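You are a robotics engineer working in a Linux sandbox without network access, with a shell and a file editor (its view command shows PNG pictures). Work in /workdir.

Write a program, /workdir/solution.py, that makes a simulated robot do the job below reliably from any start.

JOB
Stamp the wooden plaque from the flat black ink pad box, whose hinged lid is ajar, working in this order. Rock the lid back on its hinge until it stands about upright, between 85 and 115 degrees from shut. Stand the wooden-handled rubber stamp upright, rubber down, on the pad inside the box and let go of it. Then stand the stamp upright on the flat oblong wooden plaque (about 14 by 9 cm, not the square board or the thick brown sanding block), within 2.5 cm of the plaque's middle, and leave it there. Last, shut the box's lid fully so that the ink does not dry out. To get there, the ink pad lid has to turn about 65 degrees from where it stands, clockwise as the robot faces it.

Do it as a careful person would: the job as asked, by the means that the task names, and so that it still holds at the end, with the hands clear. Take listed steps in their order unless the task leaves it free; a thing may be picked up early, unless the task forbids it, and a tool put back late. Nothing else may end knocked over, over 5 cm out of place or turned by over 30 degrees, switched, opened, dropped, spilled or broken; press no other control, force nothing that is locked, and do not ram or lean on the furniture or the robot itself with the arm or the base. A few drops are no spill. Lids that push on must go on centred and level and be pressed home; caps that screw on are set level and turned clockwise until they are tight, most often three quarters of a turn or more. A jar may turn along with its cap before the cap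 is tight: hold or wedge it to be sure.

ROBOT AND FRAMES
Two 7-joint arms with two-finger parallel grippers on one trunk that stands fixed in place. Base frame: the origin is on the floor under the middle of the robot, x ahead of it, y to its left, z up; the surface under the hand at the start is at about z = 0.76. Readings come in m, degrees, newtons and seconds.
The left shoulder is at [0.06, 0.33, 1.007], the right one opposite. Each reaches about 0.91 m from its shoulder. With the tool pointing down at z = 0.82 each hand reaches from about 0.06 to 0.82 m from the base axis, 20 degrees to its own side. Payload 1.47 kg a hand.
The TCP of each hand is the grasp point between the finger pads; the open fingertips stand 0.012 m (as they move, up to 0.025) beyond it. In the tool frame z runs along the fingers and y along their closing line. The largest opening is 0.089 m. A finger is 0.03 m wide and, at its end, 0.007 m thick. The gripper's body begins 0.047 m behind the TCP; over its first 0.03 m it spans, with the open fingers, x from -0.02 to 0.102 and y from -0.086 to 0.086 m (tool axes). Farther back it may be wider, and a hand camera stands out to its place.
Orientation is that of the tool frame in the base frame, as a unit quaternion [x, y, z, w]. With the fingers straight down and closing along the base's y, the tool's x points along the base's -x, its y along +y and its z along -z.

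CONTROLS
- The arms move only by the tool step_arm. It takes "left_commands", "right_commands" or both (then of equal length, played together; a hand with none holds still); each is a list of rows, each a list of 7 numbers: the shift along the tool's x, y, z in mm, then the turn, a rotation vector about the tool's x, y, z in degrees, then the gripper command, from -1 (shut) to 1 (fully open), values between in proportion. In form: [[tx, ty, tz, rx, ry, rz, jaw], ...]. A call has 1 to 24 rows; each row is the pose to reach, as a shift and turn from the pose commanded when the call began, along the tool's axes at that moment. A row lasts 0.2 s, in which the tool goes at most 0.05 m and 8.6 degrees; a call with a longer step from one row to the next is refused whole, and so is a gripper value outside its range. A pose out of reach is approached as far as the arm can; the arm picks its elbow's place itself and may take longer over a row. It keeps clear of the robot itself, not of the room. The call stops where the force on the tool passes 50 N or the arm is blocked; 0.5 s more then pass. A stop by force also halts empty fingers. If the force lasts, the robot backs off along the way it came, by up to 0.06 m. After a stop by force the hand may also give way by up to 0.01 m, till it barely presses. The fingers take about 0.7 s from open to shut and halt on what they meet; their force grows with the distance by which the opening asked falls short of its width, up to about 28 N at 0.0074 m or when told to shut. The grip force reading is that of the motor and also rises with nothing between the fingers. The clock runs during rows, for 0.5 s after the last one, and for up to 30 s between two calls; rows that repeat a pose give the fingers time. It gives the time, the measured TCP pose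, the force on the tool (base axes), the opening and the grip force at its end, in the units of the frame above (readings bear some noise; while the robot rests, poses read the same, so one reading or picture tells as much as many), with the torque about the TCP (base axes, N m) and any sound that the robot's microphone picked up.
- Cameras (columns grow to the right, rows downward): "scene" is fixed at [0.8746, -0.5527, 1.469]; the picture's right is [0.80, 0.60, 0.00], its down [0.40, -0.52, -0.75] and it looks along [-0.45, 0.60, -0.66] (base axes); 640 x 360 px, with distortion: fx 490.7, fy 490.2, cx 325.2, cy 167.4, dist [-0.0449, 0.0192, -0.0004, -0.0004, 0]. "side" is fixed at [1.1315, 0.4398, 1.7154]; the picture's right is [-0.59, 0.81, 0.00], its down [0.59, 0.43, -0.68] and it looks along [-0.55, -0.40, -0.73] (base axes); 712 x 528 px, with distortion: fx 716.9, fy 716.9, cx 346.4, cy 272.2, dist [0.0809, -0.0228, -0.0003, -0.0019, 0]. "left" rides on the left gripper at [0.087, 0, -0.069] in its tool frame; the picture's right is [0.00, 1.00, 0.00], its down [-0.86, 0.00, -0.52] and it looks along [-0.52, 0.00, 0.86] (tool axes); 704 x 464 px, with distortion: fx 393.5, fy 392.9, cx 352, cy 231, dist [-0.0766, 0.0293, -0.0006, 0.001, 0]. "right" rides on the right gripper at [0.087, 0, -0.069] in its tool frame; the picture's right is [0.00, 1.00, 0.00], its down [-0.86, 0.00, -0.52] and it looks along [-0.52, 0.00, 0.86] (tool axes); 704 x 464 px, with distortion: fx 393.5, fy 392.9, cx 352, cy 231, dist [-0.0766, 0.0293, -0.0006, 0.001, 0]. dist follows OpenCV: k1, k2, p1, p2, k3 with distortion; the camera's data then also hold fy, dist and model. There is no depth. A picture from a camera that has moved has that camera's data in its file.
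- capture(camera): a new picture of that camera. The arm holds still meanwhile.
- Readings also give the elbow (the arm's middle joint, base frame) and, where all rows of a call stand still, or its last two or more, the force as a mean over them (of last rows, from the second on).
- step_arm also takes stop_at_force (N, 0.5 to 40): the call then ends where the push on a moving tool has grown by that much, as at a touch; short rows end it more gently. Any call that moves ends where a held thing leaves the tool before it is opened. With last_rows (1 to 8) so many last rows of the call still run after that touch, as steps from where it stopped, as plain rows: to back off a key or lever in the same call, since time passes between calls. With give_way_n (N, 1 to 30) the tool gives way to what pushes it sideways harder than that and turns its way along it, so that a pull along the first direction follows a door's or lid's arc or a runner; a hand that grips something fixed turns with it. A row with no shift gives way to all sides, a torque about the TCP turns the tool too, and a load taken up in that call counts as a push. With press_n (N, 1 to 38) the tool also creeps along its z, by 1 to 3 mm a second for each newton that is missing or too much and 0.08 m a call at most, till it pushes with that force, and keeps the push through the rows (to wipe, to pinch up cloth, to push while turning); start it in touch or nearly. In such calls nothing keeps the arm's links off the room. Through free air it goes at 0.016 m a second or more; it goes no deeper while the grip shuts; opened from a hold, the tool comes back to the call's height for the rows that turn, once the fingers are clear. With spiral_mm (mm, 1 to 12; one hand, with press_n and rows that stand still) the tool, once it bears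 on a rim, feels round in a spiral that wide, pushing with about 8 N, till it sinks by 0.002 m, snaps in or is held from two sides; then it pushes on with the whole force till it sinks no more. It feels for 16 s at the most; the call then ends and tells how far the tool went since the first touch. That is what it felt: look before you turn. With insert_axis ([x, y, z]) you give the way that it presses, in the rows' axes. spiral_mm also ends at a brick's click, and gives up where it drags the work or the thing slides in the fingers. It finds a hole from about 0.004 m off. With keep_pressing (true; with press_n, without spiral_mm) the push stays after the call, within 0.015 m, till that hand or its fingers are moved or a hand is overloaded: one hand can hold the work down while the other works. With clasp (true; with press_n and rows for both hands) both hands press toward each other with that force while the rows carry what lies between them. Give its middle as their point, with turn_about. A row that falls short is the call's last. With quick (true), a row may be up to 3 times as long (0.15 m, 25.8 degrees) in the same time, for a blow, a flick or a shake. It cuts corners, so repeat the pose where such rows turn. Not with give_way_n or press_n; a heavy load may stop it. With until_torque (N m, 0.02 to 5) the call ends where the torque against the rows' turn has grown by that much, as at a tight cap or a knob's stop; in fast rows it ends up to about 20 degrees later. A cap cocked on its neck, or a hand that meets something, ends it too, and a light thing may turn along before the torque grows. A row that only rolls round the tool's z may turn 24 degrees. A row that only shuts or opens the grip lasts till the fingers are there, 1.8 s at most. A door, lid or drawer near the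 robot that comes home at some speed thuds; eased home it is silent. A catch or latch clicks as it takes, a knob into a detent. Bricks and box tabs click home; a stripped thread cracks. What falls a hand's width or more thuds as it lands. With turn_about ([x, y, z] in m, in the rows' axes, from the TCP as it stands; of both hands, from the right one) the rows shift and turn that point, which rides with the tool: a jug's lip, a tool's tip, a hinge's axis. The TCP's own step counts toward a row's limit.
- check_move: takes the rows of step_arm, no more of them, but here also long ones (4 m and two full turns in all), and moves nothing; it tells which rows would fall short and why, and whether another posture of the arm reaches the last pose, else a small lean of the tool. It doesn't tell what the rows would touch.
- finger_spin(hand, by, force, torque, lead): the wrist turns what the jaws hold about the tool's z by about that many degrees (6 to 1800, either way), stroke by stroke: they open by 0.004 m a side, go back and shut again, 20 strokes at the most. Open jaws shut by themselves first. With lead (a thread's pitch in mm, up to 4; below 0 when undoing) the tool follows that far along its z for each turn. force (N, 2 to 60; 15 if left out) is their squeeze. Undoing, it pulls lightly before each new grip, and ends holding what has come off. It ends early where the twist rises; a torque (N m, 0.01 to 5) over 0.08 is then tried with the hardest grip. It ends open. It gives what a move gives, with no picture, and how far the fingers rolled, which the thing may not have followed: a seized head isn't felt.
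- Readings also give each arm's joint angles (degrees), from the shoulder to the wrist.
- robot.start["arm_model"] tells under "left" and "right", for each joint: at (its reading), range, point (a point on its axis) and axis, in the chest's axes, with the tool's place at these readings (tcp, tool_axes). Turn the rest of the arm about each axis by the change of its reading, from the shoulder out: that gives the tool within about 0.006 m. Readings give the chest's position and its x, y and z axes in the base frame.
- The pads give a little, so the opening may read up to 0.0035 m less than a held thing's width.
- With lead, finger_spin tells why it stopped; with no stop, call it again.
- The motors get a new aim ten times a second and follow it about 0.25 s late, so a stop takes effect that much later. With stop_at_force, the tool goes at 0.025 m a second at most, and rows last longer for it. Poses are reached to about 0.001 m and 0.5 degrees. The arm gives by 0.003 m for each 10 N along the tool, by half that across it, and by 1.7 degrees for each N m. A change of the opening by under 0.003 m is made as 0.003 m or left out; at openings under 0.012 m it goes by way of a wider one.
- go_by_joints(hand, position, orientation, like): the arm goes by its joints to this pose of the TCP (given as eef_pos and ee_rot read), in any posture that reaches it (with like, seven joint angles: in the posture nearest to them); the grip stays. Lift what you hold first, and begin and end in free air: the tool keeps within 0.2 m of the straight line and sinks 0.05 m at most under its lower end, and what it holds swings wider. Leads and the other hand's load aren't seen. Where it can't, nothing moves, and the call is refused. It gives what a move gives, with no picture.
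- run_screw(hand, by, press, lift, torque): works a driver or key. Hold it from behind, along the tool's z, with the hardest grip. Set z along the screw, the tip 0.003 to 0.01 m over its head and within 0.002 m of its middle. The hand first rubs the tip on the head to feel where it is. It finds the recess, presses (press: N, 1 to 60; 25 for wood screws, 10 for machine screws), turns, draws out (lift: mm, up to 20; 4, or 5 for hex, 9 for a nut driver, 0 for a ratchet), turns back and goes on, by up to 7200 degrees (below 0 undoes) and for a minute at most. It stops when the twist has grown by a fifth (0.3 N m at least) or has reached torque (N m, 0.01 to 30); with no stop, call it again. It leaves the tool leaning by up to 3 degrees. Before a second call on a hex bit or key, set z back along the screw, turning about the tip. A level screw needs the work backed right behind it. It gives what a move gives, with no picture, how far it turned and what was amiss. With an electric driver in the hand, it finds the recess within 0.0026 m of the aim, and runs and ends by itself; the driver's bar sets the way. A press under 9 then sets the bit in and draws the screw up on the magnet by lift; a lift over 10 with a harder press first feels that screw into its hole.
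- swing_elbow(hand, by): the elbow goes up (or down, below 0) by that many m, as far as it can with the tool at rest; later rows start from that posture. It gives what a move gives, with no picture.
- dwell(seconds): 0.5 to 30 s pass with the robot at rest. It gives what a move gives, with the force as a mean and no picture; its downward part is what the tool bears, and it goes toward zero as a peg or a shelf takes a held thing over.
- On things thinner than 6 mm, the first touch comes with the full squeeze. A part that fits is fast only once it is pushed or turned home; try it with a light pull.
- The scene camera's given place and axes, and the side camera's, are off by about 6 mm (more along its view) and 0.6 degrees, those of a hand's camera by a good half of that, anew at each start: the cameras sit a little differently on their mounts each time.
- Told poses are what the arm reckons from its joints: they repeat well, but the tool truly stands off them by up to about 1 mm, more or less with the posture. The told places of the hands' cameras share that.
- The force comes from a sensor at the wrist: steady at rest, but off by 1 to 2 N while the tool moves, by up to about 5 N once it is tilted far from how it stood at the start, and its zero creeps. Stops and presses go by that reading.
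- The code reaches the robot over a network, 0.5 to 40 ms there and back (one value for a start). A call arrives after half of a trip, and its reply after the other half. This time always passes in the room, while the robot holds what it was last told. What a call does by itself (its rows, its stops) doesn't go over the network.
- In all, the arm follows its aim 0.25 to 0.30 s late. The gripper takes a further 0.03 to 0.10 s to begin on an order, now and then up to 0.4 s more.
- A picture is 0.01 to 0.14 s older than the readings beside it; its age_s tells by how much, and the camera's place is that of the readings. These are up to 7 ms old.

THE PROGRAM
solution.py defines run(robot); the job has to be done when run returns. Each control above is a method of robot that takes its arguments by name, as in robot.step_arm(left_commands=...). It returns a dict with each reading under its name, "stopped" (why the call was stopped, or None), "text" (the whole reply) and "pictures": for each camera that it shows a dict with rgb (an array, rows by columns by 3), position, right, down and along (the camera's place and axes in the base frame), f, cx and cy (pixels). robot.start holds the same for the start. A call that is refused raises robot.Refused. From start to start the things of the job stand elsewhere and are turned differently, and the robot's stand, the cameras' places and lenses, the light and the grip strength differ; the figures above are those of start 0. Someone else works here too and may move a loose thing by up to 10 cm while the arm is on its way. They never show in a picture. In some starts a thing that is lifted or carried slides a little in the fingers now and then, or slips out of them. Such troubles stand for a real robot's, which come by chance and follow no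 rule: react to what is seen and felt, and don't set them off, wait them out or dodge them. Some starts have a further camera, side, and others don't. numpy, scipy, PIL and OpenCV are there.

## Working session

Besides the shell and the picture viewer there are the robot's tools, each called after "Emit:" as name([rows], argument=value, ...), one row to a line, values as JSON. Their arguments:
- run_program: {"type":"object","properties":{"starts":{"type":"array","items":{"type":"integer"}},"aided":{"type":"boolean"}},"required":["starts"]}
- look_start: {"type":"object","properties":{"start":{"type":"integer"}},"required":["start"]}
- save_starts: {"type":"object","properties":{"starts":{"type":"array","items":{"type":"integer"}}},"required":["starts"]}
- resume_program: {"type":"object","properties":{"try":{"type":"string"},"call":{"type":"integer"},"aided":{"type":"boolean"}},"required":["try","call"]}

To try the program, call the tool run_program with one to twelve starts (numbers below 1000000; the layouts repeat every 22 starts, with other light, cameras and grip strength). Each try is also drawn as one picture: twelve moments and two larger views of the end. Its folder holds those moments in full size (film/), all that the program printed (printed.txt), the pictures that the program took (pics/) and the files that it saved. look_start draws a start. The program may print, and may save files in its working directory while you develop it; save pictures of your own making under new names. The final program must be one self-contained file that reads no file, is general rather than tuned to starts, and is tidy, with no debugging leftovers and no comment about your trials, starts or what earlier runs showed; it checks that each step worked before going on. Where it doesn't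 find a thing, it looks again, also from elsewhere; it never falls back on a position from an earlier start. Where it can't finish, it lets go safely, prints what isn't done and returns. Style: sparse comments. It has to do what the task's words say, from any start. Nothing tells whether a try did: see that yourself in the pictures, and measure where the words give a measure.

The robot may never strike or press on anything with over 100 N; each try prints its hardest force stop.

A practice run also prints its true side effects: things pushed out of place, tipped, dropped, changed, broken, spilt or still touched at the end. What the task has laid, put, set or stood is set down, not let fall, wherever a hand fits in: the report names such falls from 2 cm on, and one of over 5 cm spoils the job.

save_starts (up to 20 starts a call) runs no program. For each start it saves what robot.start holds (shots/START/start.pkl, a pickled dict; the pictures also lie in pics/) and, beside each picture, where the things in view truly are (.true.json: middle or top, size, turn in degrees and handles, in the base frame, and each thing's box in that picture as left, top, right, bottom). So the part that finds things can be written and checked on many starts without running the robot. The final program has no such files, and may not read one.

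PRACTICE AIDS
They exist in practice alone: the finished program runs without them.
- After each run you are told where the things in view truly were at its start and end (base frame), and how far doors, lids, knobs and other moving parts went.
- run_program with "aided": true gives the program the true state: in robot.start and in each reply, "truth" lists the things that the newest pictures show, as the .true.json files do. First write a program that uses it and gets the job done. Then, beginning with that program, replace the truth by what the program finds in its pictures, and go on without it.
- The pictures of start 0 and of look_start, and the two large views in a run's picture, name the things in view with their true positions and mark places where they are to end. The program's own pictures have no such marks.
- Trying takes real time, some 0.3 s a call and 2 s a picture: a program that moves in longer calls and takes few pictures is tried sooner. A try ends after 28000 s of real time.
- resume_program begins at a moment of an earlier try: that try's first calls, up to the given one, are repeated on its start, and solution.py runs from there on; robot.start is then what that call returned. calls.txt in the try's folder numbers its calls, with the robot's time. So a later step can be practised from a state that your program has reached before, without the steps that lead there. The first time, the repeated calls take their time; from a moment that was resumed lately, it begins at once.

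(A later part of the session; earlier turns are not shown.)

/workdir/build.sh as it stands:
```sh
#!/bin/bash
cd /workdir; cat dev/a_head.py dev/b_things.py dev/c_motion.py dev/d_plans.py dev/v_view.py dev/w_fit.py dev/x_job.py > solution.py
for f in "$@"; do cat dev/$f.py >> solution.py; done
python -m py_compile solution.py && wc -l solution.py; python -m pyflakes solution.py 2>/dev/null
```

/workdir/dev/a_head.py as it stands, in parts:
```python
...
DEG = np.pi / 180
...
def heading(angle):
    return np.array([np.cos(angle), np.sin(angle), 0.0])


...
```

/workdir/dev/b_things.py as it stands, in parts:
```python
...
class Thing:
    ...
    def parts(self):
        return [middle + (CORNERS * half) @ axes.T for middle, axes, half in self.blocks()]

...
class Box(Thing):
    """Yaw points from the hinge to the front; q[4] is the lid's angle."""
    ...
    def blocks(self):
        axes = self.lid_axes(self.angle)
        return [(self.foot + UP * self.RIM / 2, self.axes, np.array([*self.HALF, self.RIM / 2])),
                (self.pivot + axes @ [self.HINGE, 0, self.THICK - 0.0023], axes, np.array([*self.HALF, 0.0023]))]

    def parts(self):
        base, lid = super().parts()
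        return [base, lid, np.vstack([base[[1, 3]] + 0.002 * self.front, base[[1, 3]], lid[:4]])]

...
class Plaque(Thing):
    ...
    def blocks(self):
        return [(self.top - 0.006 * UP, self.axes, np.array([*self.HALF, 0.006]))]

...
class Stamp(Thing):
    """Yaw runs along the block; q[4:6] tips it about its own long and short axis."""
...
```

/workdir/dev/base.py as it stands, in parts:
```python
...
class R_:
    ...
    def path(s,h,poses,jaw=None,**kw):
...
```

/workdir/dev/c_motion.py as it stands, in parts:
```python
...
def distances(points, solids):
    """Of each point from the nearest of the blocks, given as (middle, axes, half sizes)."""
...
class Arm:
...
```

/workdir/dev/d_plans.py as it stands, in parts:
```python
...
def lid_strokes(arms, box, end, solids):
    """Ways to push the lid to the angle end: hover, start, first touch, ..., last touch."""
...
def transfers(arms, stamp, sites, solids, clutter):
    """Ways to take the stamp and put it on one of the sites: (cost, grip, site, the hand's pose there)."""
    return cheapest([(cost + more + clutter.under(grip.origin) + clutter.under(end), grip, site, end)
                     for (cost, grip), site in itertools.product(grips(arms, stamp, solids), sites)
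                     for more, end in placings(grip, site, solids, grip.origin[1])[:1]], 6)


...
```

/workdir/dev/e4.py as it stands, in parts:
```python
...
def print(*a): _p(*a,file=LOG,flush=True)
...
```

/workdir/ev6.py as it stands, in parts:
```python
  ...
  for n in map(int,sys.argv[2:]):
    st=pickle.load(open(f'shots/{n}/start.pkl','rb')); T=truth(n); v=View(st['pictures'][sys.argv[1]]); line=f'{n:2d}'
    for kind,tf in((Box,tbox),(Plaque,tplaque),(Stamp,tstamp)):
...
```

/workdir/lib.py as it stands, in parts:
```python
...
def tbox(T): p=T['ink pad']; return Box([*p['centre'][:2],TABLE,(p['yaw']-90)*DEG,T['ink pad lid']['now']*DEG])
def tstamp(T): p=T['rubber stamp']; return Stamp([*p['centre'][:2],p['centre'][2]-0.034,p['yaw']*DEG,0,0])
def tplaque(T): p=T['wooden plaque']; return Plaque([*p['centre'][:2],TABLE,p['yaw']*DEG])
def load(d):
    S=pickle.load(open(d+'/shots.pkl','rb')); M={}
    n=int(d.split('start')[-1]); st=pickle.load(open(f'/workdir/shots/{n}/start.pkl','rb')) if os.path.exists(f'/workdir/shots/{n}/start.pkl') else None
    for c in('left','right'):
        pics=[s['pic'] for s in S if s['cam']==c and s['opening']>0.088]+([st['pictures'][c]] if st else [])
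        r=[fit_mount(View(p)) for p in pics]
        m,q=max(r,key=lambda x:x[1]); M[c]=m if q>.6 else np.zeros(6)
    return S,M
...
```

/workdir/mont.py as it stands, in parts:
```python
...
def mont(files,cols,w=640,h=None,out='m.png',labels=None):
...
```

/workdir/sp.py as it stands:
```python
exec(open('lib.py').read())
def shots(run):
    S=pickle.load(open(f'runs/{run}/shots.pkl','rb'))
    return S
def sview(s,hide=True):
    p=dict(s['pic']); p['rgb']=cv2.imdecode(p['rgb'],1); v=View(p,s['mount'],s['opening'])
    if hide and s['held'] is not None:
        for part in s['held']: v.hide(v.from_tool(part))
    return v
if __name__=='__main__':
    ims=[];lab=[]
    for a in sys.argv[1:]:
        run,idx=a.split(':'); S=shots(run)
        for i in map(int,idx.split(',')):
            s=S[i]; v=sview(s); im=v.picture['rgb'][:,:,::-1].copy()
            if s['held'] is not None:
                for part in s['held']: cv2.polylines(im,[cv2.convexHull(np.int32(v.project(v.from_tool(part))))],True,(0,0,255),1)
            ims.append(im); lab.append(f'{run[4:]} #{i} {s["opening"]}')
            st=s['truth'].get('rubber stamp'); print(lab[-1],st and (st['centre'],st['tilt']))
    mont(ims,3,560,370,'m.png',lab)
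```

```bash
cd /workdir && cat > rp7.py <<'E'
src=open('sp.py').read(); exec(src[:src.index("if __name__")])
rng=np.random.default_rng(1); t0=time.time()
class NoClutter:
    def under(s,p): return 0
for n in range(22):
    class R: start=pickle.load(open(f'shots/{n}/start.pkl','rb'))
    arms=[Arm(R,'left'),Arm(R,'right')]
    T={}
    for f in glob.glob(f'shots/{n}/pics/*.true.json'):
        j=json.load(open(f)); j=j if isinstance(j,list) else j.get('things',j)
        for t in j:
            if 'centre' in t: T[t['name']]=t
    b0,st,pl=tbox(T),tstamp(T),tplaque(T); line=[]
    for k in range(4):
        for _ in range(100):
            q=b0.q.copy(); q[:3]+=0.1*heading(rng.uniform(0,6.3)); q[3]+=rng.uniform(-.3,.3); b=Box(q); bo=Box([*q[:4],Box.OPEN])
            if distances(np.vstack(bo.parts()),pl.blocks()+st.blocks()).min()>0.02 and q[0]>0.38: break
        o=lid_strokes(arms,b,Box.OPEN,st.blocks())
        so=bo.blocks()+pl.blocks()
        t1=transfers(arms,st,[bo],so,NoClutter())
        s2=Stamp([*bo.top,bo.yaw+np.pi/2,0,0]); t2=transfers(arms,s2,[pl],so,NoClutter())
        s3=Stamp([*pl.top,0,0,0]); c=lid_strokes(arms,bo,5*DEG,s3.blocks())
        f=lambda x:'%.0f'%x[0][0] if x else 'X'
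        line.append('(%.2f %.2f %3.0f: %s)'%(q[0],q[1],np.degrees(q[3])%360,' '.join(map(f,(o,t1,t2,c)))))
    print(n,*line,'%.0fs'%(time.time()-t0),flush=True)
E
timeout 570 python rp7.py
```

```text
0 (0.52 -0.08  86: 0 0 1 0) (0.42 -0.06  68: 0 0 1 0) (0.50 -0.24  68: 1 0 1 0) (0.46 -0.26  72: 0 0 1 0) 9s
1 (0.41 -0.23  88: 0 0 1 0) (0.42 -0.23  76: 0 0 1 0) (0.52 -0.25  75: 1 0 1 0) (0.48 -0.22  70: 0 0 1 0) 17s
2 (0.67 -0.42 295: 1 0 0 0) (0.57 -0.32 320: 1 0 0 0) (0.77 -0.35 311: 4 0 0 1) (0.57 -0.35 295: 1 0 0 0) 26s
3 (0.48 -0.12  97: 0 0 0 0) (0.53 -0.18  82: 0 0 0 0) (0.48 -0.29  81: 0 0 0 0) (0.49 -0.12  92: 0 0 0 0) 36s
4 (0.74 -0.24  67: 2 1 1 1) (0.84 -0.23  69: 9 4 3 4) (0.85 -0.22  56: 12 3 3 4) (0.72 -0.23  65: 2 1 1 0) 42sTraceback (most recent call last):
  File "/workdir/rp7.py", line 13, in <module>
    b0,st,pl=tbox(T),tstamp(T),tplaque(T); line=[]
                               ~~~~~~~^^^
  File "<string>", line 10, in tplaque
KeyError: 'wooden plaque'
```

```bash
cd /workdir && sed -i "s/^for n in range(22):/for n in range(5,22):/; s/    b0,st,pl=tbox(T),tstamp(T),tplaque(T); line=\[\]/    T.setdefault('wooden plaque',dict(centre=[0.8,-0.03,0.767],yaw=0)); b0,st,pl=tbox(T),tstamp(T),tplaque(T); line=[]/" rp7.py && timeout 570 python rp7.py
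```

```text
5 (0.53 -0.02 199: 0 0 1 0) (0.53 -0.04 168: 0 0 1 0) (0.63 -0.11 185: 0 0 1 0) (0.58 0.08 194: 0 0 1 0) 10s
6 (0.53 -0.30 118: 0 0 1 0) (0.63 -0.32 117: 0 0 1 0) (0.59 -0.30 112: 0 0 1 0) (0.56 -0.49 112: 0 0 1 0) 18s
7 (0.65 -0.28 264: 0 1 1 0) (0.85 -0.31 255: 4 4 2 5) (0.66 -0.31 239: 0 1 1 0) (0.81 -0.20 263: 2 2 2 4) 24s
8 (0.55 -0.01  93: 0 0 1 0) (0.39 -0.11 104: 0 0 1 0) (0.50 -0.12  92: 0 0 1 0) (0.41 -0.12 102: 0 0 1 0) 33s
9 (0.65 -0.19 245: 0 0 1 0) (0.66 -0.18 232: 0 0 1 0) (0.57 -0.01 216: 0 0 1 0) (0.53 -0.19 241: 0 0 1 0) 41s
10 (0.58 -0.43  85: 0 0 0 0) (0.55 -0.25  97: 0 0 0 0) (0.57 -0.44 108: 0 0 1 0) (0.59 -0.26  91: 0 0 0 0) 48s
11 (0.52 0.04 157: 0 0 0 0) (0.39 0.01 174: 0 0 1 0) (0.48 0.01 173: 0 0 1 0) (0.38 0.01 151: 0 0 1 0) 56s
12 (0.61 -0.33 161: 0 0 1 0) (0.64 -0.32 156: 0 0 1 0) (0.64 -0.32 159: 0 0 1 0) (0.52 -0.16 165: 0 0 0 0) 63s
13 (0.44 -0.49 193: 1 0 0 0) (0.40 -0.34 187: 1 1 1 1) (0.47 -0.30 201: 2 0 0 0) (0.56 -0.34 209: 0 0 0 0) 71s
14 (0.38 0.09  94: 1 0 1 0) (0.40 -0.06  84: 0 0 1 0) (0.53 -0.05  91: 0 0 1 0) (0.50 -0.07  81: 0 0 1 0) 79s
15 (0.42 0.06 334: 0 0 2 0) (0.51 0.19 329: 1 0 1 0) (0.51 0.19 353: 1 0 1 0) (0.49 -0.01 331: 0 0 1 0) 88s
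16 (0.55 0.05  94: 0 0 1 0) (0.58 -0.11  95: 0 0 1 0) (0.54 -0.07 109: 0 0 1 0) (0.61 -0.12  92: 0 0 1 0) 95s
17 (0.58 -0.24 107: 0 0 1 0) (0.75 -0.21 102: 1 1 1 1) (0.65 -0.17 106: 0 0 1 0) (0.63 -0.18 115: 0 0 1 0) 103s
18 (0.54 -0.20 152: 0 0 1 0) (0.47 -0.28 152: 0 0 1 0) (0.41 -0.27 143: 0 0 1 0) (0.53 -0.13 143: 0 0 1 0) 112s
19 (0.55 -0.15 194: 0 0 1 0) (0.42 -0.25 217: 1 1 1 0) (0.49 -0.15 216: 0 0 1 0) (0.42 -0.26 195: 1 0 1 0) 121s
20 (0.82 -0.26 252: 2 2 1 4) (0.69 -0.15 267: 0 0 1 1) (0.79 -0.17 263: 1 1 1 3) (0.76 -0.15 251: 1 0 1 3) 127s
21 (0.47 -0.01 281: 0 0 0 0) (0.45 0.05 267: 0 0 1 0) (0.55 -0.03 269: 0 0 1 0) (0.48 -0.01 270: 0 0 1 0) 137s
```

```bash
cd /workdir && ./build.sh; awk 'length>120{print FNR": "length}' solution.py; grep -n "open(\|pickle\|truth\|import \|print(" solution.py; grep -n "#" solution.py; python - <<'E'
import ast,re
s=open('/workdir/solution.py').read(); t=ast.parse(s)
names={n.name for n in ast.walk(t) if isinstance(n,(ast.FunctionDef,ast.ClassDef))}|{x.id for n in ast.walk(t) if isinstance(n,ast.Assign) for tg in n.targets for x in ast.walk(tg) if isinstance(x,ast.Name)}|{x.attr for n in ast.walk(t) if isinstance(n,ast.Assign) for tg in n.targets for x in ast.walk(tg) if isinstance(x,ast.Attribute)}
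print([n for n in names if len(re.findall(r'\b'+n+r'\b',s))<2])
E
cp solution.py final_candidate1.py
```

```text
1358 solution.py
2:import functools
3:import itertools
5:import cv2
6:import numpy as np
7:from scipy.spatial.transform import Rotation
129:    def is_open(self):
1352:        print(f"Stopped: {reason}. Not done: {'; '.join(task for task, _ in to_do)}.")
1358:        print(f"The hands could not be parked: {reason}")
64:# ---------------------------------------------------------------- things
239:# ---------------------------------------------------------------- arms
417:            # The arm may arrive in another posture than was foreseen.
444:# ---------------------------------------------------------------- plans
522:        # A lid that is low is lifted on the slope of the fingers, so that the box is not shoved along.
643:# ---------------------------------------------------------------- seeing
646:# Outline of one open finger in the tool frame: pairs of ends, listed with the finger to their right.
814:                # Of two edges that coincide, the earlier part's counts.
835:    # Against the same shade, or against black, the change of tone is what shows the edge.
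1009:# ---------------------------------------------------------------- the job
1026:    # Looking
1066:            # Seen from its front, an open box has the outline of one that faces the other way.
1084:                # The lid's edges are faint against a dark floor; less will do where the box is known to be.
1112:        # Where a proper look has already proved such a doubt wrong, the picture is at fault.
1131:    # Moving
1221:                # If the box has been moved its lid may be in the way, so look while still well short of it.
1257:            # Let go a little short of upright, it settles on its rubber and the hand can stay steep.
1301:    # The steps
[]
```

Emit:
run_program(starts=[1000,1001,1002,1003,1004,1005,1006,1007,1008,1009,1010,1011])

```text
start 1000: the program ran to its end; ended at 728 s after 396 calls; force stops 0; side effects: none; picture: runs/022_start1000/film.png
truly, at the start (base frame, m): ink pad lid middle [0.53, -0.353, 0.797], turned to 34.8 degrees (shut 0.0, open 180.0); rubber stamp middle [0.588, 0.15, 0.794], turned -90.0 degrees; ink pad middle [0.53, -0.345, 0.767], turned -178.0 degrees; wooden plaque top [0.75, -0.03, 0.774], turned 0.0 degrees; paint brush middle [0.5, -0.5, 0.767], turned 0.0 degrees; small wooden block middle [0.7, 0.09, 0.765], turned -12.0 degrees; square base board middle [0.5, -0.6, 0.766], turned 0.0 degrees; wooden plaque middle [0.75, -0.03, 0.767], turned 0.0 degrees; small wooden block middle [0.738, 0.125, 0.765], turned 8.0 degrees; small wooden block middle [0.705, 0.195, 0.765], turned 80.0 degrees; small wooden block middle [0.795, 0.085, 0.765], turned 30.0 degrees; wooden finial middle [0.79, 0.19, 0.785], turned 0.0 degrees; stir stick middle [0.738, -0.378, 0.761],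 turned 14.0 degrees; index card middle [0.735, -0.456, 0.76], turned 0.0 degrees
truly, at the end (base frame, m): ink pad lid middle [0.53, -0.345, 0.777], turned to -0.0 degrees (shut 0.0, open 180.0); rubber stamp middle [0.751, -0.03, 0.808], turned -45.0 degrees; ink pad middle [0.53, -0.346, 0.767], turned -177.0 degrees; wooden plaque top [0.75, -0.03, 0.774], turned 0.0 degrees; adhesive tube cap middle [0.437, 0.597, 0.779], turned -9.0 degrees; square base board middle [0.5, -0.6, 0.766], turned 0.0 degrees; paint brush middle [0.5, -0.5, 0.767], turned 0.0 degrees; wooden slat middle [0.55, 0.569, 0.773], turned 101.0 degrees; craft adhesive tube middle [0.446, 0.659, 0.771], turned -9.0 degrees; candle holder middle [0.699, 0.523, 0.822], turned 0.0 degrees; round glass plate middle [0.701, 0.52, 0.762], turned 0.0 degrees; spring clamp middle [0.732, -0.554, 0.773], turned 21.0 degrees; index card middle [0.735, -0.456, 0.76], turned 0.0 degrees; pencil middle [0.75, -0.68, 0.764], turned 12.0 degrees; stir stick middle [0.738, -0.378, 0.761], turned 14.0 degrees
truly, parts that move: ink pad lid turns from 0 (shut) to 180 (open) degrees: 34.8 at the start, -0 to 98.2 on the way, -0 at the end; battery candle button slides from 0 (shut) to 3 (open) mm: -0 at the start, -0 to -0 on the way, -0 at the end

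start 1001: the program ran to its end; ended at 285 s after 134 calls; force stops 0; side effects: none; picture: runs/022_start1001/film.png
truly, at the start (base frame, m): ink pad lid middle [0.445, 0.094, 0.797], turned to 34.8 degrees (shut 0.0, open 180.0); rubber stamp middle [0.632, 0.174, 0.794], turned -90.0 degrees; ink pad middle [0.437, 0.097, 0.767], turned -110.0 degrees; wooden plaque top [0.75, 0.02, 0.774], turned 0.0 degrees; wooden plaque middle [0.75, 0.02, 0.767], turned 0.0 degrees; small wooden block middle [0.7, 0.14, 0.765], turned -12.0 degrees; small wooden block middle [0.705, 0.245, 0.765], turned 80.0 degrees; adhesive tube cap middle [0.437, 0.647, 0.779], turned -9.0 degrees; wooden slat middle [0.55, 0.619, 0.773], turned 101.0 degrees; paint brush middle [0.5, -0.45, 0.767], turned 0.0 degrees; stir stick middle [0.738, -0.328, 0.761], turned 14.0 degrees
truly, at the end (base frame, m): ink pad lid middle [0.437, 0.097, 0.777], turned to -0.0 degrees (shut 0.0, open 180.0); rubber stamp middle [0.75, 0.02, 0.808], turned -135.0 degrees; ink pad middle [0.438, 0.096, 0.767], turned -110.0 degrees; wooden plaque top [0.75, 0.02, 0.774], turned 0.0 degrees; adhesive tube cap middle [0.437, 0.647, 0.779], turned -9.0 degrees; square base board middle [0.5, -0.55, 0.766], turned 0.0 degrees; wooden slat middle [0.55, 0.619, 0.773], turned 101.0 degrees; paint brush middle [0.5, -0.45, 0.767], turned 0.0 degrees; craft adhesive tube middle [0.446, 0.709, 0.771], turned -9.0 degrees; candle holder middle [0.699, 0.573, 0.822], turned 0.0 degrees; round glass plate middle [0.701, 0.57, 0.762], turned 0.0 degrees; spring clamp middle [0.732, -0.504, 0.773], turned 21.0 degrees; pencil middle [0.75, -0.63, 0.764], turned 12.0 degrees; wooden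 slat middle [0.735, 0.715, 0.773], turned -5.0 degrees; wooden slat middle [0.721, 0.737, 0.773], turned -5.0 degrees; index card middle [0.735, -0.406, 0.76], turned 0.0 degrees
truly, parts that move: ink pad lid turns from 0 (shut) to 180 (open) degrees: 34.8 at the start, -0 to 99.6 on the way, -0 at the end; battery candle button slides from 0 (shut) to 3 (open) mm: -0 at the start, -0 to -0 on the way, -0 at the end

start 1002: the program ran to its end; ended at 294 s after 145 calls; force stops 0; side effects: none; picture: runs/022_start1002/film.png
truly, at the start (base frame, m): ink pad lid middle [0.601, -0.235, 0.797], turned to 34.8 degrees (shut 0.0, open 180.0); rubber stamp middle [0.575, 0.216, 0.794], turned -90.0 degrees; ink pad middle [0.593, -0.234, 0.767], turned -99.0 degrees; wooden plaque top [0.75, 0.07, 0.774], turned 0.0 degrees; paint brush middle [0.5, -0.4, 0.767], turned 0.0 degrees; square base board middle [0.5, -0.5, 0.766], turned 0.0 degrees; index card middle [0.735, -0.356, 0.76], turned 0.0 degrees; stir stick middle [0.738, -0.278, 0.761], turned 14.0 degrees; spring clamp middle [0.732, -0.454, 0.773], turned 21.0 degrees; small wooden block middle [0.7, 0.19, 0.765], turned -12.0 degrees; wooden plaque middle [0.75, 0.07, 0.767], turned 0.0 degrees; small wooden block middle [0.738, 0.225, 0.765], turned 8.0 degrees; pencil middle [0.75, -0.58, 0.764], turned 12.0 degrees; small wooden block middle [0.705, 0.295, 0.765], turned 80.0 degrees; small wooden block middle [0.795, 0.185, 0.765], turned 30.0 degrees; lid middle [0.895, -0.12, 0.832], turned -90.0 degrees
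truly, at the end (base frame, m): ink pad lid middle [0.593, -0.234, 0.777], turned to -0.0 degrees (shut 0.0, open 180.0); rubber stamp middle [0.751, 0.072, 0.808], turned -135.0 degrees; ink pad middle [0.594, -0.234, 0.767], turned -99.0 degrees; wooden plaque top [0.75, 0.07, 0.774], turned 0.0 degrees; square base board middle [0.5, -0.5, 0.766], turned 0.0 degrees; adhesive tube cap middle [0.437, 0.697, 0.779], turned -9.0 degrees; wooden slat middle [0.55, 0.669, 0.773], turned 101.0 degrees; paint brush middle [0.5, -0.4, 0.767], turned 0.0 degrees; craft adhesive tube middle [0.446, 0.759, 0.771], turned -9.0 degrees; candle holder middle [0.699, 0.623, 0.822], turned 0.0 degrees; round glass plate middle [0.701, 0.62, 0.762], turned 0.0 degrees; spring clamp middle [0.732, -0.454, 0.773], turned 21.0 degrees; pencil middle [0.75, -0.58, 0.764], turned 12.0 degrees; index card middle [0.735, -0.356, 0.76], turned 0.0 degrees; wooden slat middle [0.735, 0.765, 0.773], turned -5.0 degrees; wooden slat middle [0.721, 0.787, 0.773], turned -5.0 degrees
truly, parts that move: ink pad lid turns from 0 (shut) to 180 (open) degrees: 34.8 at the start, -0 to 99.7 on the way, -0 at the end; battery candle button slides from 0 (shut) to 3 (open) mm: -0 at the start, -0 to -0 on the way, -0 at the end

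start 1003: the program ran to its end; ended at 264 s after 127 calls; force stops 0; side effects: none; picture: runs/022_start1003/film.png
truly, at the start (base frame, m): ink pad lid middle [0.484, -0.396, 0.797], turned to 34.8 degrees (shut 0.0, open 180.0); rubber stamp middle [0.569, 0.114, 0.794], turned -90.0 degrees; ink pad middle [0.477, -0.399, 0.767], turned -66.0 degrees; wooden plaque top [0.7, -0.08, 0.774], turned 0.0 degrees; paint brush middle [0.45, -0.55, 0.767], turned 0.0 degrees; small wooden block middle [0.65, 0.04, 0.765], turned -12.0 degrees; square base board middle [0.45, -0.65, 0.766], turned 0.0 degrees; wooden plaque middle [0.7, -0.08, 0.767], turned 0.0 degrees; small wooden block middle [0.688, 0.075, 0.765], turned 8.0 degrees; small wooden block middle [0.655, 0.145, 0.765], turned 80.0 degrees; small wooden block middle [0.745, 0.035, 0.765], turned 30.0 degrees; index card middle [0.685, -0.506, 0.76], turned 0.0 degrees; wooden finial middle [0.74, 0.14, 0.785], turned 0.0 degrees; spring clamp middle [0.682, -0.604, 0.773], turned 21.0 degrees; stir stick middle [0.688, -0.428, 0.761], turned 14.0 degrees; battery candle button middle [0.826, 0.0, 0.778], slid to -0.0 (shut 0.0, open 0.003)
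truly, at the end (base frame, m): ink pad lid middle [0.478, -0.399, 0.777], turned to -0.0 degrees (shut 0.0, open 180.0); rubber stamp middle [0.699, -0.079, 0.808], turned -30.0 degrees; ink pad middle [0.48, -0.399, 0.767], turned -66.0 degrees; wooden plaque top [0.7, -0.08, 0.774], turned 0.0 degrees; adhesive tube cap middle [0.387, 0.547, 0.779], turned -9.0 degrees; paint brush middle [0.45, -0.55, 0.767], turned 0.0 degrees; wooden slat middle [0.5, 0.519, 0.773], turned 101.0 degrees; craft adhesive tube middle [0.396, 0.609, 0.771], turned -9.0 degrees; square base board middle [0.45, -0.65, 0.766], turned 0.0 degrees; candle holder middle [0.649, 0.473, 0.822], turned 0.0 degrees; round glass plate middle [0.651, 0.47, 0.762], turned 0.0 degrees; spring clamp middle [0.682, -0.604, 0.773], turned 21.0 degrees; wooden slat middle [0.685, 0.615, 0.773], turned -5.0 degrees; index card middle [0.685, -0.506, 0.76], turned 0.0 degrees; stir stick middle [0.688, -0.428, 0.761], turned 14.0 degrees; pencil middle [0.7, -0.73, 0.764], turned 12.0 degrees
truly, parts that move: ink pad lid turns from 0 (shut) to 180 (open) degrees: 34.8 at the start, -0 to 97.1 on the way, -0 at the end; battery candle button slides from 0 (shut) to 3 (open) mm: -0 at the start, -0 to -0 on the way, -0 at the end

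start 1004: the program ran to its end; ended at 270 s after 131 calls; force stops 0; side effects: none; picture: runs/022_start1004/film.png
truly, at the start (base frame, m): ink pad lid middle [0.456, 0.016, 0.797], turned to 34.8 degrees (shut 0.0, open 180.0); rubber stamp middle [0.643, 0.176, 0.794], turned -90.0 degrees; ink pad middle [0.457, 0.024, 0.767], turned 176.0 degrees; wooden plaque top [0.75, 0.02, 0.774], turned 0.0 degrees; small wooden block middle [0.705, 0.245, 0.765], turned 80.0 degrees; small wooden block middle [0.7, 0.14, 0.765], turned -12.0 degrees; small wooden block middle [0.738, 0.175, 0.765], turned 8.0 degrees; wooden finial middle [0.79, 0.24, 0.785], turned 0.0 degrees; small wooden block middle [0.795, 0.135, 0.765], turned 30.0 degrees; wooden plaque middle [0.75, 0.02, 0.767], turned 0.0 degrees; paint brush middle [0.5, -0.45, 0.767], turned 0.0 degrees; battery candle button middle [0.876, 0.1, 0.778], slid to -0.0 (shut 0.0, open 0.003); candle holder middle [0.699, 0.573, 0.822], turned 0.0 degrees
truly, at the end (base frame, m): ink pad lid middle [0.456, 0.024, 0.777], turned to -0.0 degrees (shut 0.0, open 180.0); rubber stamp middle [0.749, 0.02, 0.808], turned -134.0 degrees; ink pad middle [0.456, 0.023, 0.767], turned 176.0 degrees; wooden plaque top [0.75, 0.02, 0.774], turned 0.0 degrees; adhesive tube cap middle [0.437, 0.647, 0.779], turned -9.0 degrees; square base board middle [0.5, -0.55, 0.766], turned 0.0 degrees; wooden slat middle [0.55, 0.619, 0.773], turned 101.0 degrees; paint brush middle [0.5, -0.45, 0.767], turned 0.0 degrees; craft adhesive tube middle [0.446, 0.709, 0.771], turned -9.0 degrees; candle holder middle [0.699, 0.573, 0.822], turned 0.0 degrees; round glass plate middle [0.701, 0.57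, 0.762], turned 0.0 degrees; spring clamp middle [0.732, -0.504, 0.773], turned 21.0 degrees; pencil middle [0.75, -0.63, 0.764], turned 12.0 degrees; wooden slat middle [0.735, 0.715, 0.773], turned -5.0 degrees; wooden slat middle [0.721, 0.737, 0.773], turned -5.0 degrees; index card middle [0.735, -0.406, 0.76], turned 0.0 degrees
truly, parts that move: ink pad lid turns from 0 (shut) to 180 (open) degrees: 34.8 at the start, -0 to 98.8 on the way, -0 at the end; battery candle button slides from 0 (shut) to 3 (open) mm: -0 at the start, -0 to -0 on the way, -0 at the end

start 1005: the program ran to its end; ended at 302 s after 144 calls; force stops 0; side effects: none; picture: runs/022_start1005/film.png
truly, at the start (base frame, m): ink pad lid middle [0.509, 0.092, 0.797], turned to 34.8 degrees (shut 0.0, open 180.0); rubber stamp middle [0.663, 0.17, 0.794], turned -90.0 degrees; ink pad middle [0.517, 0.089, 0.767], turned 74.0 degrees; wooden plaque top [0.8, 0.02, 0.774], turned 0.0 degrees; adhesive tube cap middle [0.487, 0.647, 0.779], turned -9.0 degrees; wooden slat middle [0.6, 0.619, 0.773], turned 101.0 degrees; small wooden block middle [0.755, 0.245, 0.765], turned 80.0 degrees; candle holder middle [0.749, 0.573, 0.822], turned 0.0 degrees; wooden plaque middle [0.8, 0.02, 0.767], turned 0.0 degrees; small wooden block middle [0.75, 0.14, 0.765], turned -12.0 degrees; craft adhesive tube middle [0.496, 0.709, 0.771], turned -9.0 degrees; round glass plate middle [0.751, 0.57, 0.762], turned 0.0 degrees; paint brush middle [0.55, -0.45, 0.767], turned 0.0 degrees
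truly, at the end (base frame, m): ink pad lid middle [0.522, 0.169, 0.777], turned to -0.0 degrees (shut 0.0, open 180.0); rubber stamp middle [0.799, 0.02, 0.808], turned -120.0 degrees; ink pad middle [0.521, 0.169, 0.767], turned 75.0 degrees; wooden plaque top [0.8, 0.02, 0.774], turned 0.0 degrees; adhesive tube cap middle [0.487, 0.647, 0.779], turned -9.0 degrees; square base board middle [0.55, -0.55, 0.766], turned 0.0 degrees; paint brush middle [0.55, -0.45, 0.767], turned 0.0 degrees; craft adhesive tube middle [0.496, 0.709, 0.771], turned -9.0 degrees; wooden slat middle [0.6, 0.619, 0.773], turned 101.0 degrees; candle holder middle [0.749, 0.573, 0.822], turned 0.0 degrees; round glass plate middle [0.751, 0.57, 0.762], turned 0.0 degrees; spring clamp middle [0.782, -0.504, 0.773], turned 21.0 degrees; pencil middle [0.8, -0.63, 0.764], turned 12.0 degrees
truly, parts that move: ink pad lid turns from 0 (shut) to 180 (open) degrees: 34.8 at the start, -0 to 95.8 on the way, -0 at the end; battery candle button slides from 0 (shut) to 3 (open) mm: -0 at the start, -0 to -0 on the way, -0 at the end

start 1006: the program ran to its end; ended at 289 s after 150 calls; force stops 0; side effects: none; picture: runs/022_start1006/film.png
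truly, at the start (base frame, m): ink pad lid middle [0.627, -0.028, 0.797], turned to 34.8 degrees (shut 0.0, open 180.0); rubber stamp middle [0.667, 0.184, 0.794], turned -90.0 degrees; ink pad middle [0.626, -0.02, 0.767], turned -173.0 degrees; wooden plaque top [0.8, 0.02, 0.774], turned 0.0 degrees; paint brush middle [0.55, -0.45, 0.767], turned 0.0 degrees; small wooden block middle [0.75, 0.14, 0.765], turned -12.0 degrees; small wooden block middle [0.755, 0.245, 0.765], turned 80.0 degrees; small wooden block middle [0.788, 0.175, 0.765], turned 8.0 degrees
truly, at the end (base frame, m): ink pad lid middle [0.551, -0.066, 0.777], turned to -0.0 degrees (shut 0.0, open 180.0); rubber stamp middle [0.8, 0.02, 0.808], turned -135.0 degrees; ink pad middle [0.551, -0.067, 0.767], turned -168.0 degrees; wooden plaque top [0.8, 0.02, 0.774], turned 0.0 degrees; adhesive tube cap middle [0.487, 0.647, 0.779], turned -9.0 degrees; square base board middle [0.55, -0.55, 0.766], turned 0.0 degrees; paint brush middle [0.55, -0.45, 0.767], turned 0.0 degrees; wooden slat middle [0.6, 0.619, 0.773], turned 101.0 degrees; craft adhesive tube middle [0.496, 0.709, 0.771], turned -9.0 degrees; candle holder middle [0.749, 0.573, 0.822], turned 0.0 degrees; round glass plate middle [0.751, 0.57, 0.762], turned 0.0 degrees; spring clamp middle [0.782, -0.504, 0.773], turned 21.0 degrees
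truly, parts that move: ink pad lid turns from 0 (shut) to 180 (open) degrees: 34.8 at the start, -0 to 99.8 on the way, -0 at the end; battery candle button slides from 0 (shut) to 3 (open) mm: -0 at the start, -0 to -0 on the way, -0 at the end

start 1007: the program ran to its end; ended at 241 s after 120 calls; force stops 0; side effects: none; picture: runs/022_start1007/film.png
truly, at the start (base frame, m): ink pad lid middle [0.674, -0.279, 0.797], turned to 34.8 degrees (shut 0.0, open 180.0); rubber stamp middle [0.49, 0.13, 0.794], turned -90.0 degrees; ink pad middle [0.671, -0.272, 0.767], turned -158.0 degrees; wooden plaque top [0.75, -0.03, 0.774], turned 0.0 degrees; paint brush middle [0.5, -0.5, 0.767], turned 0.0 degrees; square base board middle [0.5, -0.6, 0.766], turned 0.0 degrees; small wooden block middle [0.7, 0.09, 0.765], turned -12.0 degrees; index card middle [0.735, -0.456, 0.76], turned 0.0 degrees; spring clamp middle [0.732, -0.554, 0.773], turned 21.0 degrees; stir stick middle [0.738, -0.378, 0.761], turned 14.0 degrees; wooden plaque middle [0.75, -0.03, 0.767], turned 0.0 degrees; small wooden block middle [0.738, 0.125, 0.765], turned 8.0 degrees; small wooden block middle [0.705, 0.195, 0.765], turned 80.0 degrees; small wooden block middle [0.795, 0.085, 0.765], turned 30.0 degrees
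truly, at the end (base frame, m): ink pad lid middle [0.671, -0.272, 0.777], turned to -0.0 degrees (shut 0.0, open 180.0); rubber stamp middle [0.749, -0.029, 0.808], turned 150.0 degrees; ink pad middle [0.672, -0.273, 0.767], turned -158.0 degrees; wooden plaque top [0.75, -0.03, 0.774], turned 0.0 degrees; adhesive tube cap middle [0.437, 0.597, 0.779], turned -9.0 degrees; square base board middle [0.5, -0.6, 0.766], turned 0.0 degrees; paint brush middle [0.5, -0.5, 0.767], turned 0.0 degrees; wooden slat middle [0.55, 0.569, 0.773], turned 101.0 degrees; craft adhesive tube middle [0.446, 0.659, 0.771], turned -9.0 degrees; candle holder middle [0.699, 0.523, 0.822], turned 0.0 degrees; round glass plate middle [0.701, 0.52, 0.762], turned 0.0 degrees; spring clamp middle [0.732, -0.554, 0.773], turned 21.0 degrees; wooden slat middle [0.721, 0.687, 0.773], turned -5.0 degrees; wooden slat middle [0.735, 0.665, 0.773], turned -5.0 degrees; index card middle [0.735, -0.456, 0.76], turned 0.0 degrees; pencil middle [0.75, -0.68, 0.764], turned 12.0 degrees
truly, parts that move: ink pad lid turns from 0 (shut) to 180 (open) degrees: 34.8 at the start, -0 to 98.8 on the way, -0 at the end; battery candle button slides from 0 (shut) to 3 (open) mm: -0 at the start, -0 to -0 on the way, -0 at the end

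start 1008: the program ran to its end; ended at 252 s after 124 calls; force stops 0; side effects: none; picture: runs/022_start1008/film.png
truly, at the start (base frame, m): ink pad lid middle [0.451, -0.184, 0.797], turned to 34.8 degrees (shut 0.0, open 180.0); rubber stamp middle [0.49, 0.12, 0.794], turned -90.0 degrees; ink pad middle [0.445, -0.18, 0.767], turned -127.0 degrees; wooden plaque top [0.75, -0.03, 0.774], turned 0.0 degrees; small wooden block middle [0.7, 0.09, 0.765], turned -12.0 degrees; wooden plaque middle [0.75, -0.03, 0.767], turned 0.0 degrees; small wooden block middle [0.738, 0.125, 0.765], turned 8.0 degrees; small wooden block middle [0.705, 0.195, 0.765], turned 80.0 degrees; small wooden block middle [0.795, 0.085, 0.765], turned 30.0 degrees; wooden finial middle [0.79, 0.19, 0.785], turned 0.0 degrees; paint brush middle [0.5, -0.5, 0.767], turned 0.0 degrees; battery candle button middle [0.876, 0.05, 0.778], slid to -0.0 (shut 0.0, open 0.003); battery candle middle [0.915, 0.05, 0.811], turned 0.0 degrees; sanding block middle [0.898, -0.085, 0.775], turned 64.0 degrees
truly, at the end (base frame, m): ink pad lid middle [0.445, -0.179, 0.777], turned to -0.0 degrees (shut 0.0, open 180.0); rubber stamp middle [0.751, -0.03, 0.808], turned -135.0 degrees; ink pad middle [0.446, -0.18, 0.767], turned -127.0 degrees; wooden plaque top [0.75, -0.03, 0.774], turned 0.0 degrees; adhesive tube cap middle [0.437, 0.597, 0.779], turned -9.0 degrees; square base board middle [0.5, -0.6, 0.766], turned 0.0 degrees; paint brush middle [0.5, -0.5, 0.767], turned 0.0 degrees; wooden slat middle [0.55, 0.569, 0.773], turned 101.0 degrees; craft adhesive tube middle [0.446, 0.659, 0.771], turned -9.0 degrees; candle holder middle [0.699,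 0.523, 0.822], turned 0.0 degrees; round glass plate middle [0.701, 0.52, 0.762], turned 0.0 degrees; spring clamp middle [0.732, -0.554, 0.773], turned 21.0 degrees; wooden slat middle [0.721, 0.687, 0.773], turned -5.0 degrees; wooden slat middle [0.735, 0.665, 0.773], turned -5.0 degrees; index card middle [0.735, -0.456, 0.76], turned 0.0 degrees; stir stick middle [0.738, -0.378, 0.761], turned 14.0 degrees
truly, parts that move: ink pad lid turns from 0 (shut) to 180 (open) degrees: 34.8 at the start, -0 to 99.7 on the way, -0 at the end; battery candle button slides from 0 (shut) to 3 (open) mm: -0 at the start, -0 to -0 on the way, -0 at the end

start 1009: the program ran to its end; ended at 296 s after 137 calls; force stops 0; side effects: none; picture: runs/022_start1009/film.png
truly, at the start (base frame, m): ink pad lid middle [0.53, -0.243, 0.797], turned to 34.8 degrees (shut 0.0, open 180.0); rubber stamp middle [0.585, 0.219, 0.794], turned -90.0 degrees; ink pad middle [0.523, -0.246, 0.767], turned -63.0 degrees; wooden plaque top [0.75, 0.02, 0.774], turned 0.0 degrees; small wooden block middle [0.7, 0.14, 0.765], turned -12.0 degrees; wooden plaque middle [0.75, 0.02, 0.767], turned 0.0 degrees; small wooden block middle [0.738, 0.175, 0.765], turned 8.0 degrees; small wooden block middle [0.795, 0.135, 0.765], turned 30.0 degrees; small wooden block middle [0.705, 0.245, 0.765], turned 80.0 degrees; wooden finial middle [0.79, 0.24, 0.785], turned 0.0 degrees; paint brush middle [0.5, -0.45, 0.767], turned 0.0 degrees; battery candle button middle [0.876, 0.1, 0.778], slid to -0.0 (shut 0.0, open 0.003); sanding block middle [0.898, -0.035, 0.775], turned 64.0 degrees; battery candle middle [0.915, 0.1, 0.811], turned 0.0 degrees; lid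 middle [0.895, -0.17, 0.832], turned -90.0 degrees; square base board middle [0.5, -0.55, 0.766], turned 0.0 degrees
truly, at the end (base frame, m): ink pad lid middle [0.525, -0.245, 0.777], turned to -0.0 degrees (shut 0.0, open 180.0); rubber stamp middle [0.749, 0.021, 0.808], turned -45.0 degrees; ink pad middle [0.526, -0.244, 0.767], turned -64.0 degrees; wooden plaque top [0.75, 0.02, 0.774], turned 0.0 degrees; adhesive tube cap middle [0.437, 0.647, 0.779], turned -9.0 degrees; square base board middle [0.5, -0.55, 0.766], turned 0.0 degrees; wooden slat middle [0.55, 0.619, 0.773], turned 101.0 degrees; paint brush middle [0.5, -0.45, 0.767], turned 0.0 degrees; craft adhesive tube middle [0.446, 0.709, 0.771], turned -9.0 degrees; candle holder middle [0.699, 0.573, 0.822], turned 0.0 degrees; round glass plate middle [0.701, 0.57, 0.762], turned 0.0 degrees; spring clamp middle [0.732, -0.504, 0.773], turned 21.0 degrees; index card middle [0.735, -0.406, 0.76], turned 0.0 degrees
truly, parts that move: ink pad lid turns from 0 (shut) to 180 (open) degrees: 34.8 at the start, -0 to 98.1 on the way, -0 at the end; battery candle button slides from 0 (shut) to 3 (open) mm: -0 at the start, -0 to -0 on the way, -0 at the end

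start 1010: the program ran to its end; ended at 783 s after 464 calls; force stops 0; side effects: none; picture: runs/022_start1010/film.png
truly, at the start (base frame, m): ink pad lid middle [0.722, -0.235, 0.797], turned to 34.8 degrees (shut 0.0, open 180.0); rubber stamp middle [0.552, 0.122, 0.794], turned -90.0 degrees; ink pad middle [0.72, -0.243, 0.767], turned -15.0 degrees; wooden plaque top [0.8, -0.03, 0.774], turned 0.0 degrees; paint brush middle [0.55, -0.5, 0.767], turned 0.0 degrees; square base board middle [0.55, -0.6, 0.766], turned 0.0 degrees; stir stick middle [0.788, -0.378, 0.761], turned 14.0 degrees; index card middle [0.785, -0.456, 0.76], turned 0.0 degrees; spring clamp middle [0.782, -0.554, 0.773], turned 21.0 degrees; small wooden block middle [0.75, 0.09, 0.765], turned -12.0 degrees; small wooden block middle [0.755, 0.195, 0.765], turned 80.0 degrees; small wooden block middle [0.788, 0.125, 0.765], turned 8.0 degrees
truly, at the end (base frame, m): ink pad lid middle [0.719, -0.244, 0.777], turned to -0.0 degrees (shut 0.0, open 180.0); rubber stamp middle [0.8, -0.027, 0.808], turned -16.0 degrees; ink pad middle [0.719, -0.242, 0.767], turned -15.0 degrees; wooden plaque top [0.8, -0.03, 0.774], turned 0.0 degrees; adhesive tube cap middle [0.487, 0.597, 0.779], turned -9.0 degrees; craft adhesive tube middle [0.496, 0.659, 0.771], turned -9.0 degrees; square base board middle [0.55, -0.6, 0.766], turned 0.0 degrees; paint brush middle [0.55, -0.5, 0.767], turned 0.0 degrees; wooden slat middle [0.6, 0.569, 0.773], turned 101.0 degrees; candle holder middle [0.749, 0.523, 0.822], turned 0.0 degrees; round glass plate middle [0.751, 0.52, 0.762], turned 0.0 degrees; spring clamp middle [0.782, -0.554, 0.773], turned 21.0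 degrees; wooden slat middle [0.771, 0.687, 0.773], turned -5.0 degrees; wooden slat middle [0.785, 0.665, 0.773], turned -5.0 degrees; index card middle [0.785, -0.456, 0.76], turned 0.0 degrees
truly, parts that move: ink pad lid turns from 0 (shut) to 180 (open) degrees: 34.8 at the start, -0 to 99.4 on the way, -0 at the end; battery candle button slides from 0 (shut) to 3 (open) mm: -0 at the start, -0 to -0 on the way, -0 at the end

start 1011: the program ran to its end; ended at 292 s after 148 calls; force stops 0; side effects: none; picture: runs/022_start1011/film.png
truly, at the start (base frame, m): ink pad lid middle [0.543, 0.073, 0.797], turned to 34.8 degrees (shut 0.0, open 180.0); rubber stamp middle [0.515, 0.187, 0.794], turned -90.0 degrees; ink pad middle [0.544, 0.065, 0.767], turned 4.0 degrees; wooden plaque top [0.75, 0.02, 0.774], turned 0.0 degrees; wooden plaque middle [0.75, 0.02, 0.767], turned 0.0 degrees; small wooden block middle [0.7, 0.14, 0.765], turned -12.0 degrees; small wooden block middle [0.705, 0.245, 0.765], turned 80.0 degrees
truly, at the end (base frame, m): ink pad lid middle [0.605, 0.103, 0.777], turned to -0.0 degrees (shut 0.0, open 180.0); rubber stamp middle [0.75, 0.02, 0.808], turned -150.0 degrees; ink pad middle [0.604, 0.105, 0.767], turned 7.0 degrees; wooden plaque top [0.75, 0.02, 0.774], turned 0.0 degrees; square base board middle [0.5, -0.55, 0.766], turned 0.0 degrees; wooden slat middle [0.55, 0.619, 0.773], turned 101.0 degrees; paint brush middle [0.5, -0.45, 0.767], turned 0.0 degrees; candle holder middle [0.699, 0.573, 0.822], turned 0.0 degrees; round glass plate middle [0.701, 0.57, 0.762], turned 0.0 degrees; spring clamp middle [0.732, -0.504, 0.773], turned 21.0 degrees; pencil middle [0.75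, -0.63, 0.764], turned 12.0 degrees; index card middle [0.735, -0.406, 0.76], turned 0.0 degrees
truly, parts that move: ink pad lid turns from 0 (shut) to 180 (open) degrees: 34.8 at the start, -0 to 99.7 on the way, -0 at the end; battery candle button slides from 0 (shut) to 3 (open) mm: -0 at the start, -0 to -0 on the way, -0 at the end
```

View /workdir/runs/022_start1010/film.png

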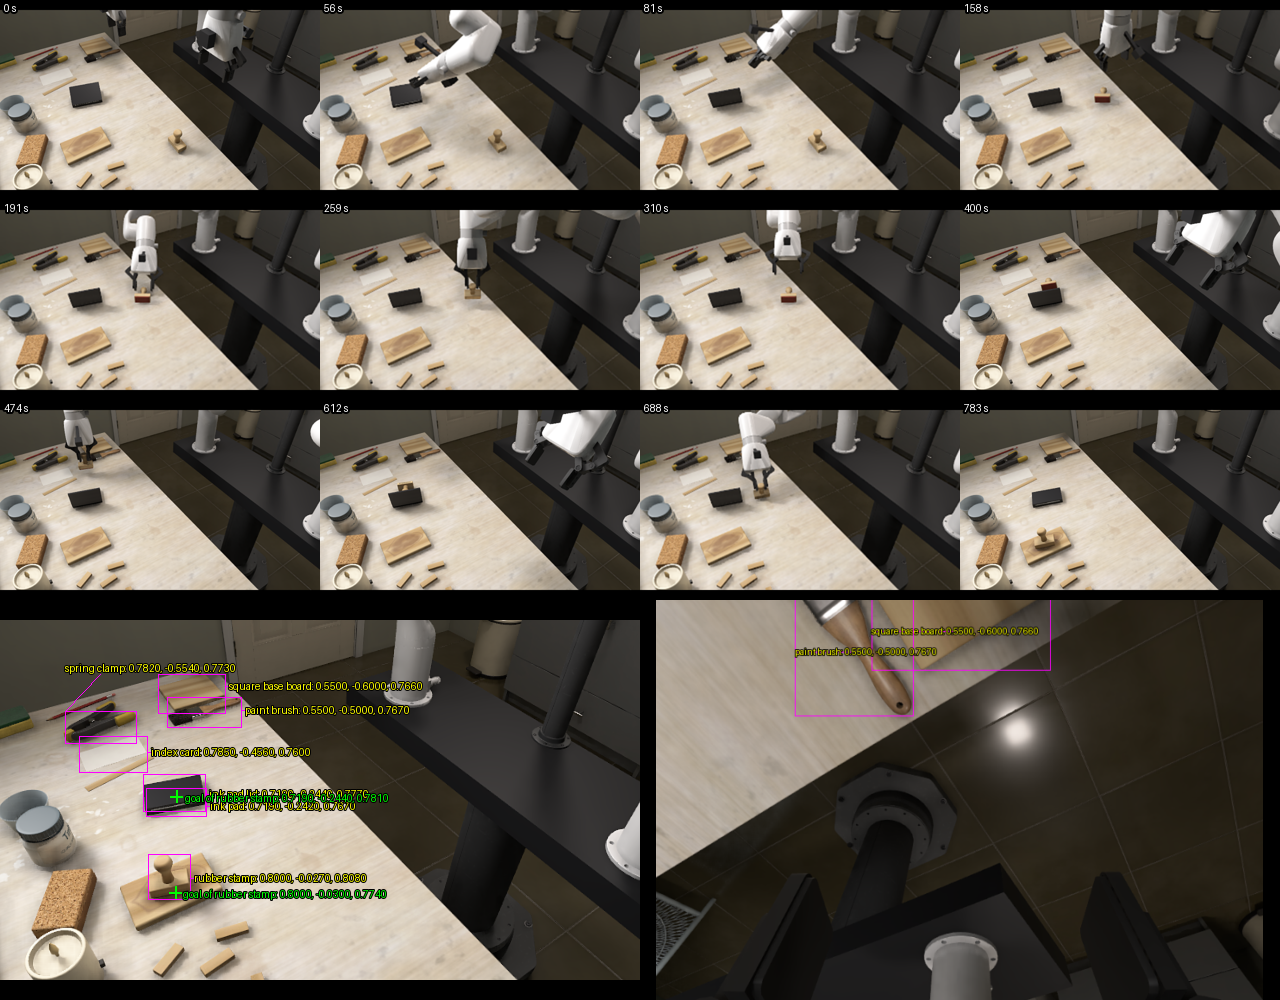

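```bash
cd /workdir && for d in runs/022_*; do echo $d $(cat $d/printed.txt | wc -c) $(ls $d/pics/*.png | wc -l); done; ls runs/022_start1010/pics | head -8; ls runs/022_start1010; grep -v "s step_arm$\|s capture$\|s check_move$" runs/022_start1010/calls.txt | head -20; cat runs/022_start1010/pics/$(ls runs/022_start1010/pics | grep json | sed -n 8p)
```

```text
runs/022_start1000 0 87
runs/022_start1001 0 35
runs/022_start1002 0 35
runs/022_start1003 0 34
runs/022_start1004 0 34
runs/022_start1005 0 39
runs/022_start1006 0 38
runs/022_start1007 0 33
runs/022_start1008 0 33
runs/022_start1009 0 34
runs/022_start1010 0 111
runs/022_start1011 0 38
000_left.json
000_left.png
000_right.json
000_right.png
000_scene.json
000_scene.png
000_side.json
000_side.png
calls.txt
film
film.png
pics
printed.txt
solution.py
6 13.0 s go_by_joints
120 246.0 s go_by_joints
274 509.0 s go_by_joints
{"position": [0.7956, -0.7284, 1.413], "right": [0.9598, 0.2806, 0.0], "down": [0.1731, -0.5921, -0.787], "along": [-0.2208, 0.7554, -0.6169], "f": 709.5, "cx": 346.4, "cy": 272.2, "fy": 709.5, "dist": [0.0809, -0.0228, -0.0003, -0.0019, 0], "model": "radial", "age_s": 0.041}
```

```bash
cd /workdir && cat mont.py; cat > seq.py <<'E'
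import sys,glob,cv2,os
from mont import mont
run,a,b=sys.argv[1],int(sys.argv[2]),int(sys.argv[3])
F=[f for f in sorted(glob.glob(f'runs/{run}/pics/*.png'),key=lambda f:int(os.path.basename(f).split('_')[0])) if 'scene' not in f and 'side' not in f]
print(len(F)); F=F[a:b]
mont([cv2.imread(f) for f in F],6,320,211,'m.png',[os.path.basename(f)[:-4] for f in F])
E
python seq.py 022_start1010 8 44; ls runs/022_start1010/pics/*.png | wc -l
```

```text
import cv2,sys,numpy as np
def mont(files,cols,w=640,h=None,out='m.png',labels=None):
    ims=[]
    for i,f in enumerate(files):
        im=cv2.imread(f) if isinstance(f,str) else f
        hh=h or int(w*0.66)
        s=min(w/im.shape[1],hh/im.shape[0])
        im=cv2.resize(im,None,fx=s,fy=s,interpolation=cv2.INTER_AREA if s<1 else cv2.INTER_CUBIC)
        c=np.zeros((hh,w,3),np.uint8);c[:min(hh,im.shape[0]),:min(w,im.shape[1])]=im[:hh,:w]
        lab=labels[i] if labels else (f[-32:] if isinstance(f,str) else str(i))
        cv2.putText(c,lab,(3,14),0,0.45,(0,255,255),1)
        ims.append(c)
    while len(ims)%cols: ims.append(np.zeros_like(ims[0]))
    cv2.imwrite(out,np.vstack([np.hstack(ims[i:i+cols]) for i in range(0,len(ims),cols)]))
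if __name__=='__main__':
    mont(sys.argv[4:],int(sys.argv[2]),int(sys.argv[3]),out=sys.argv[1])
89
111
```

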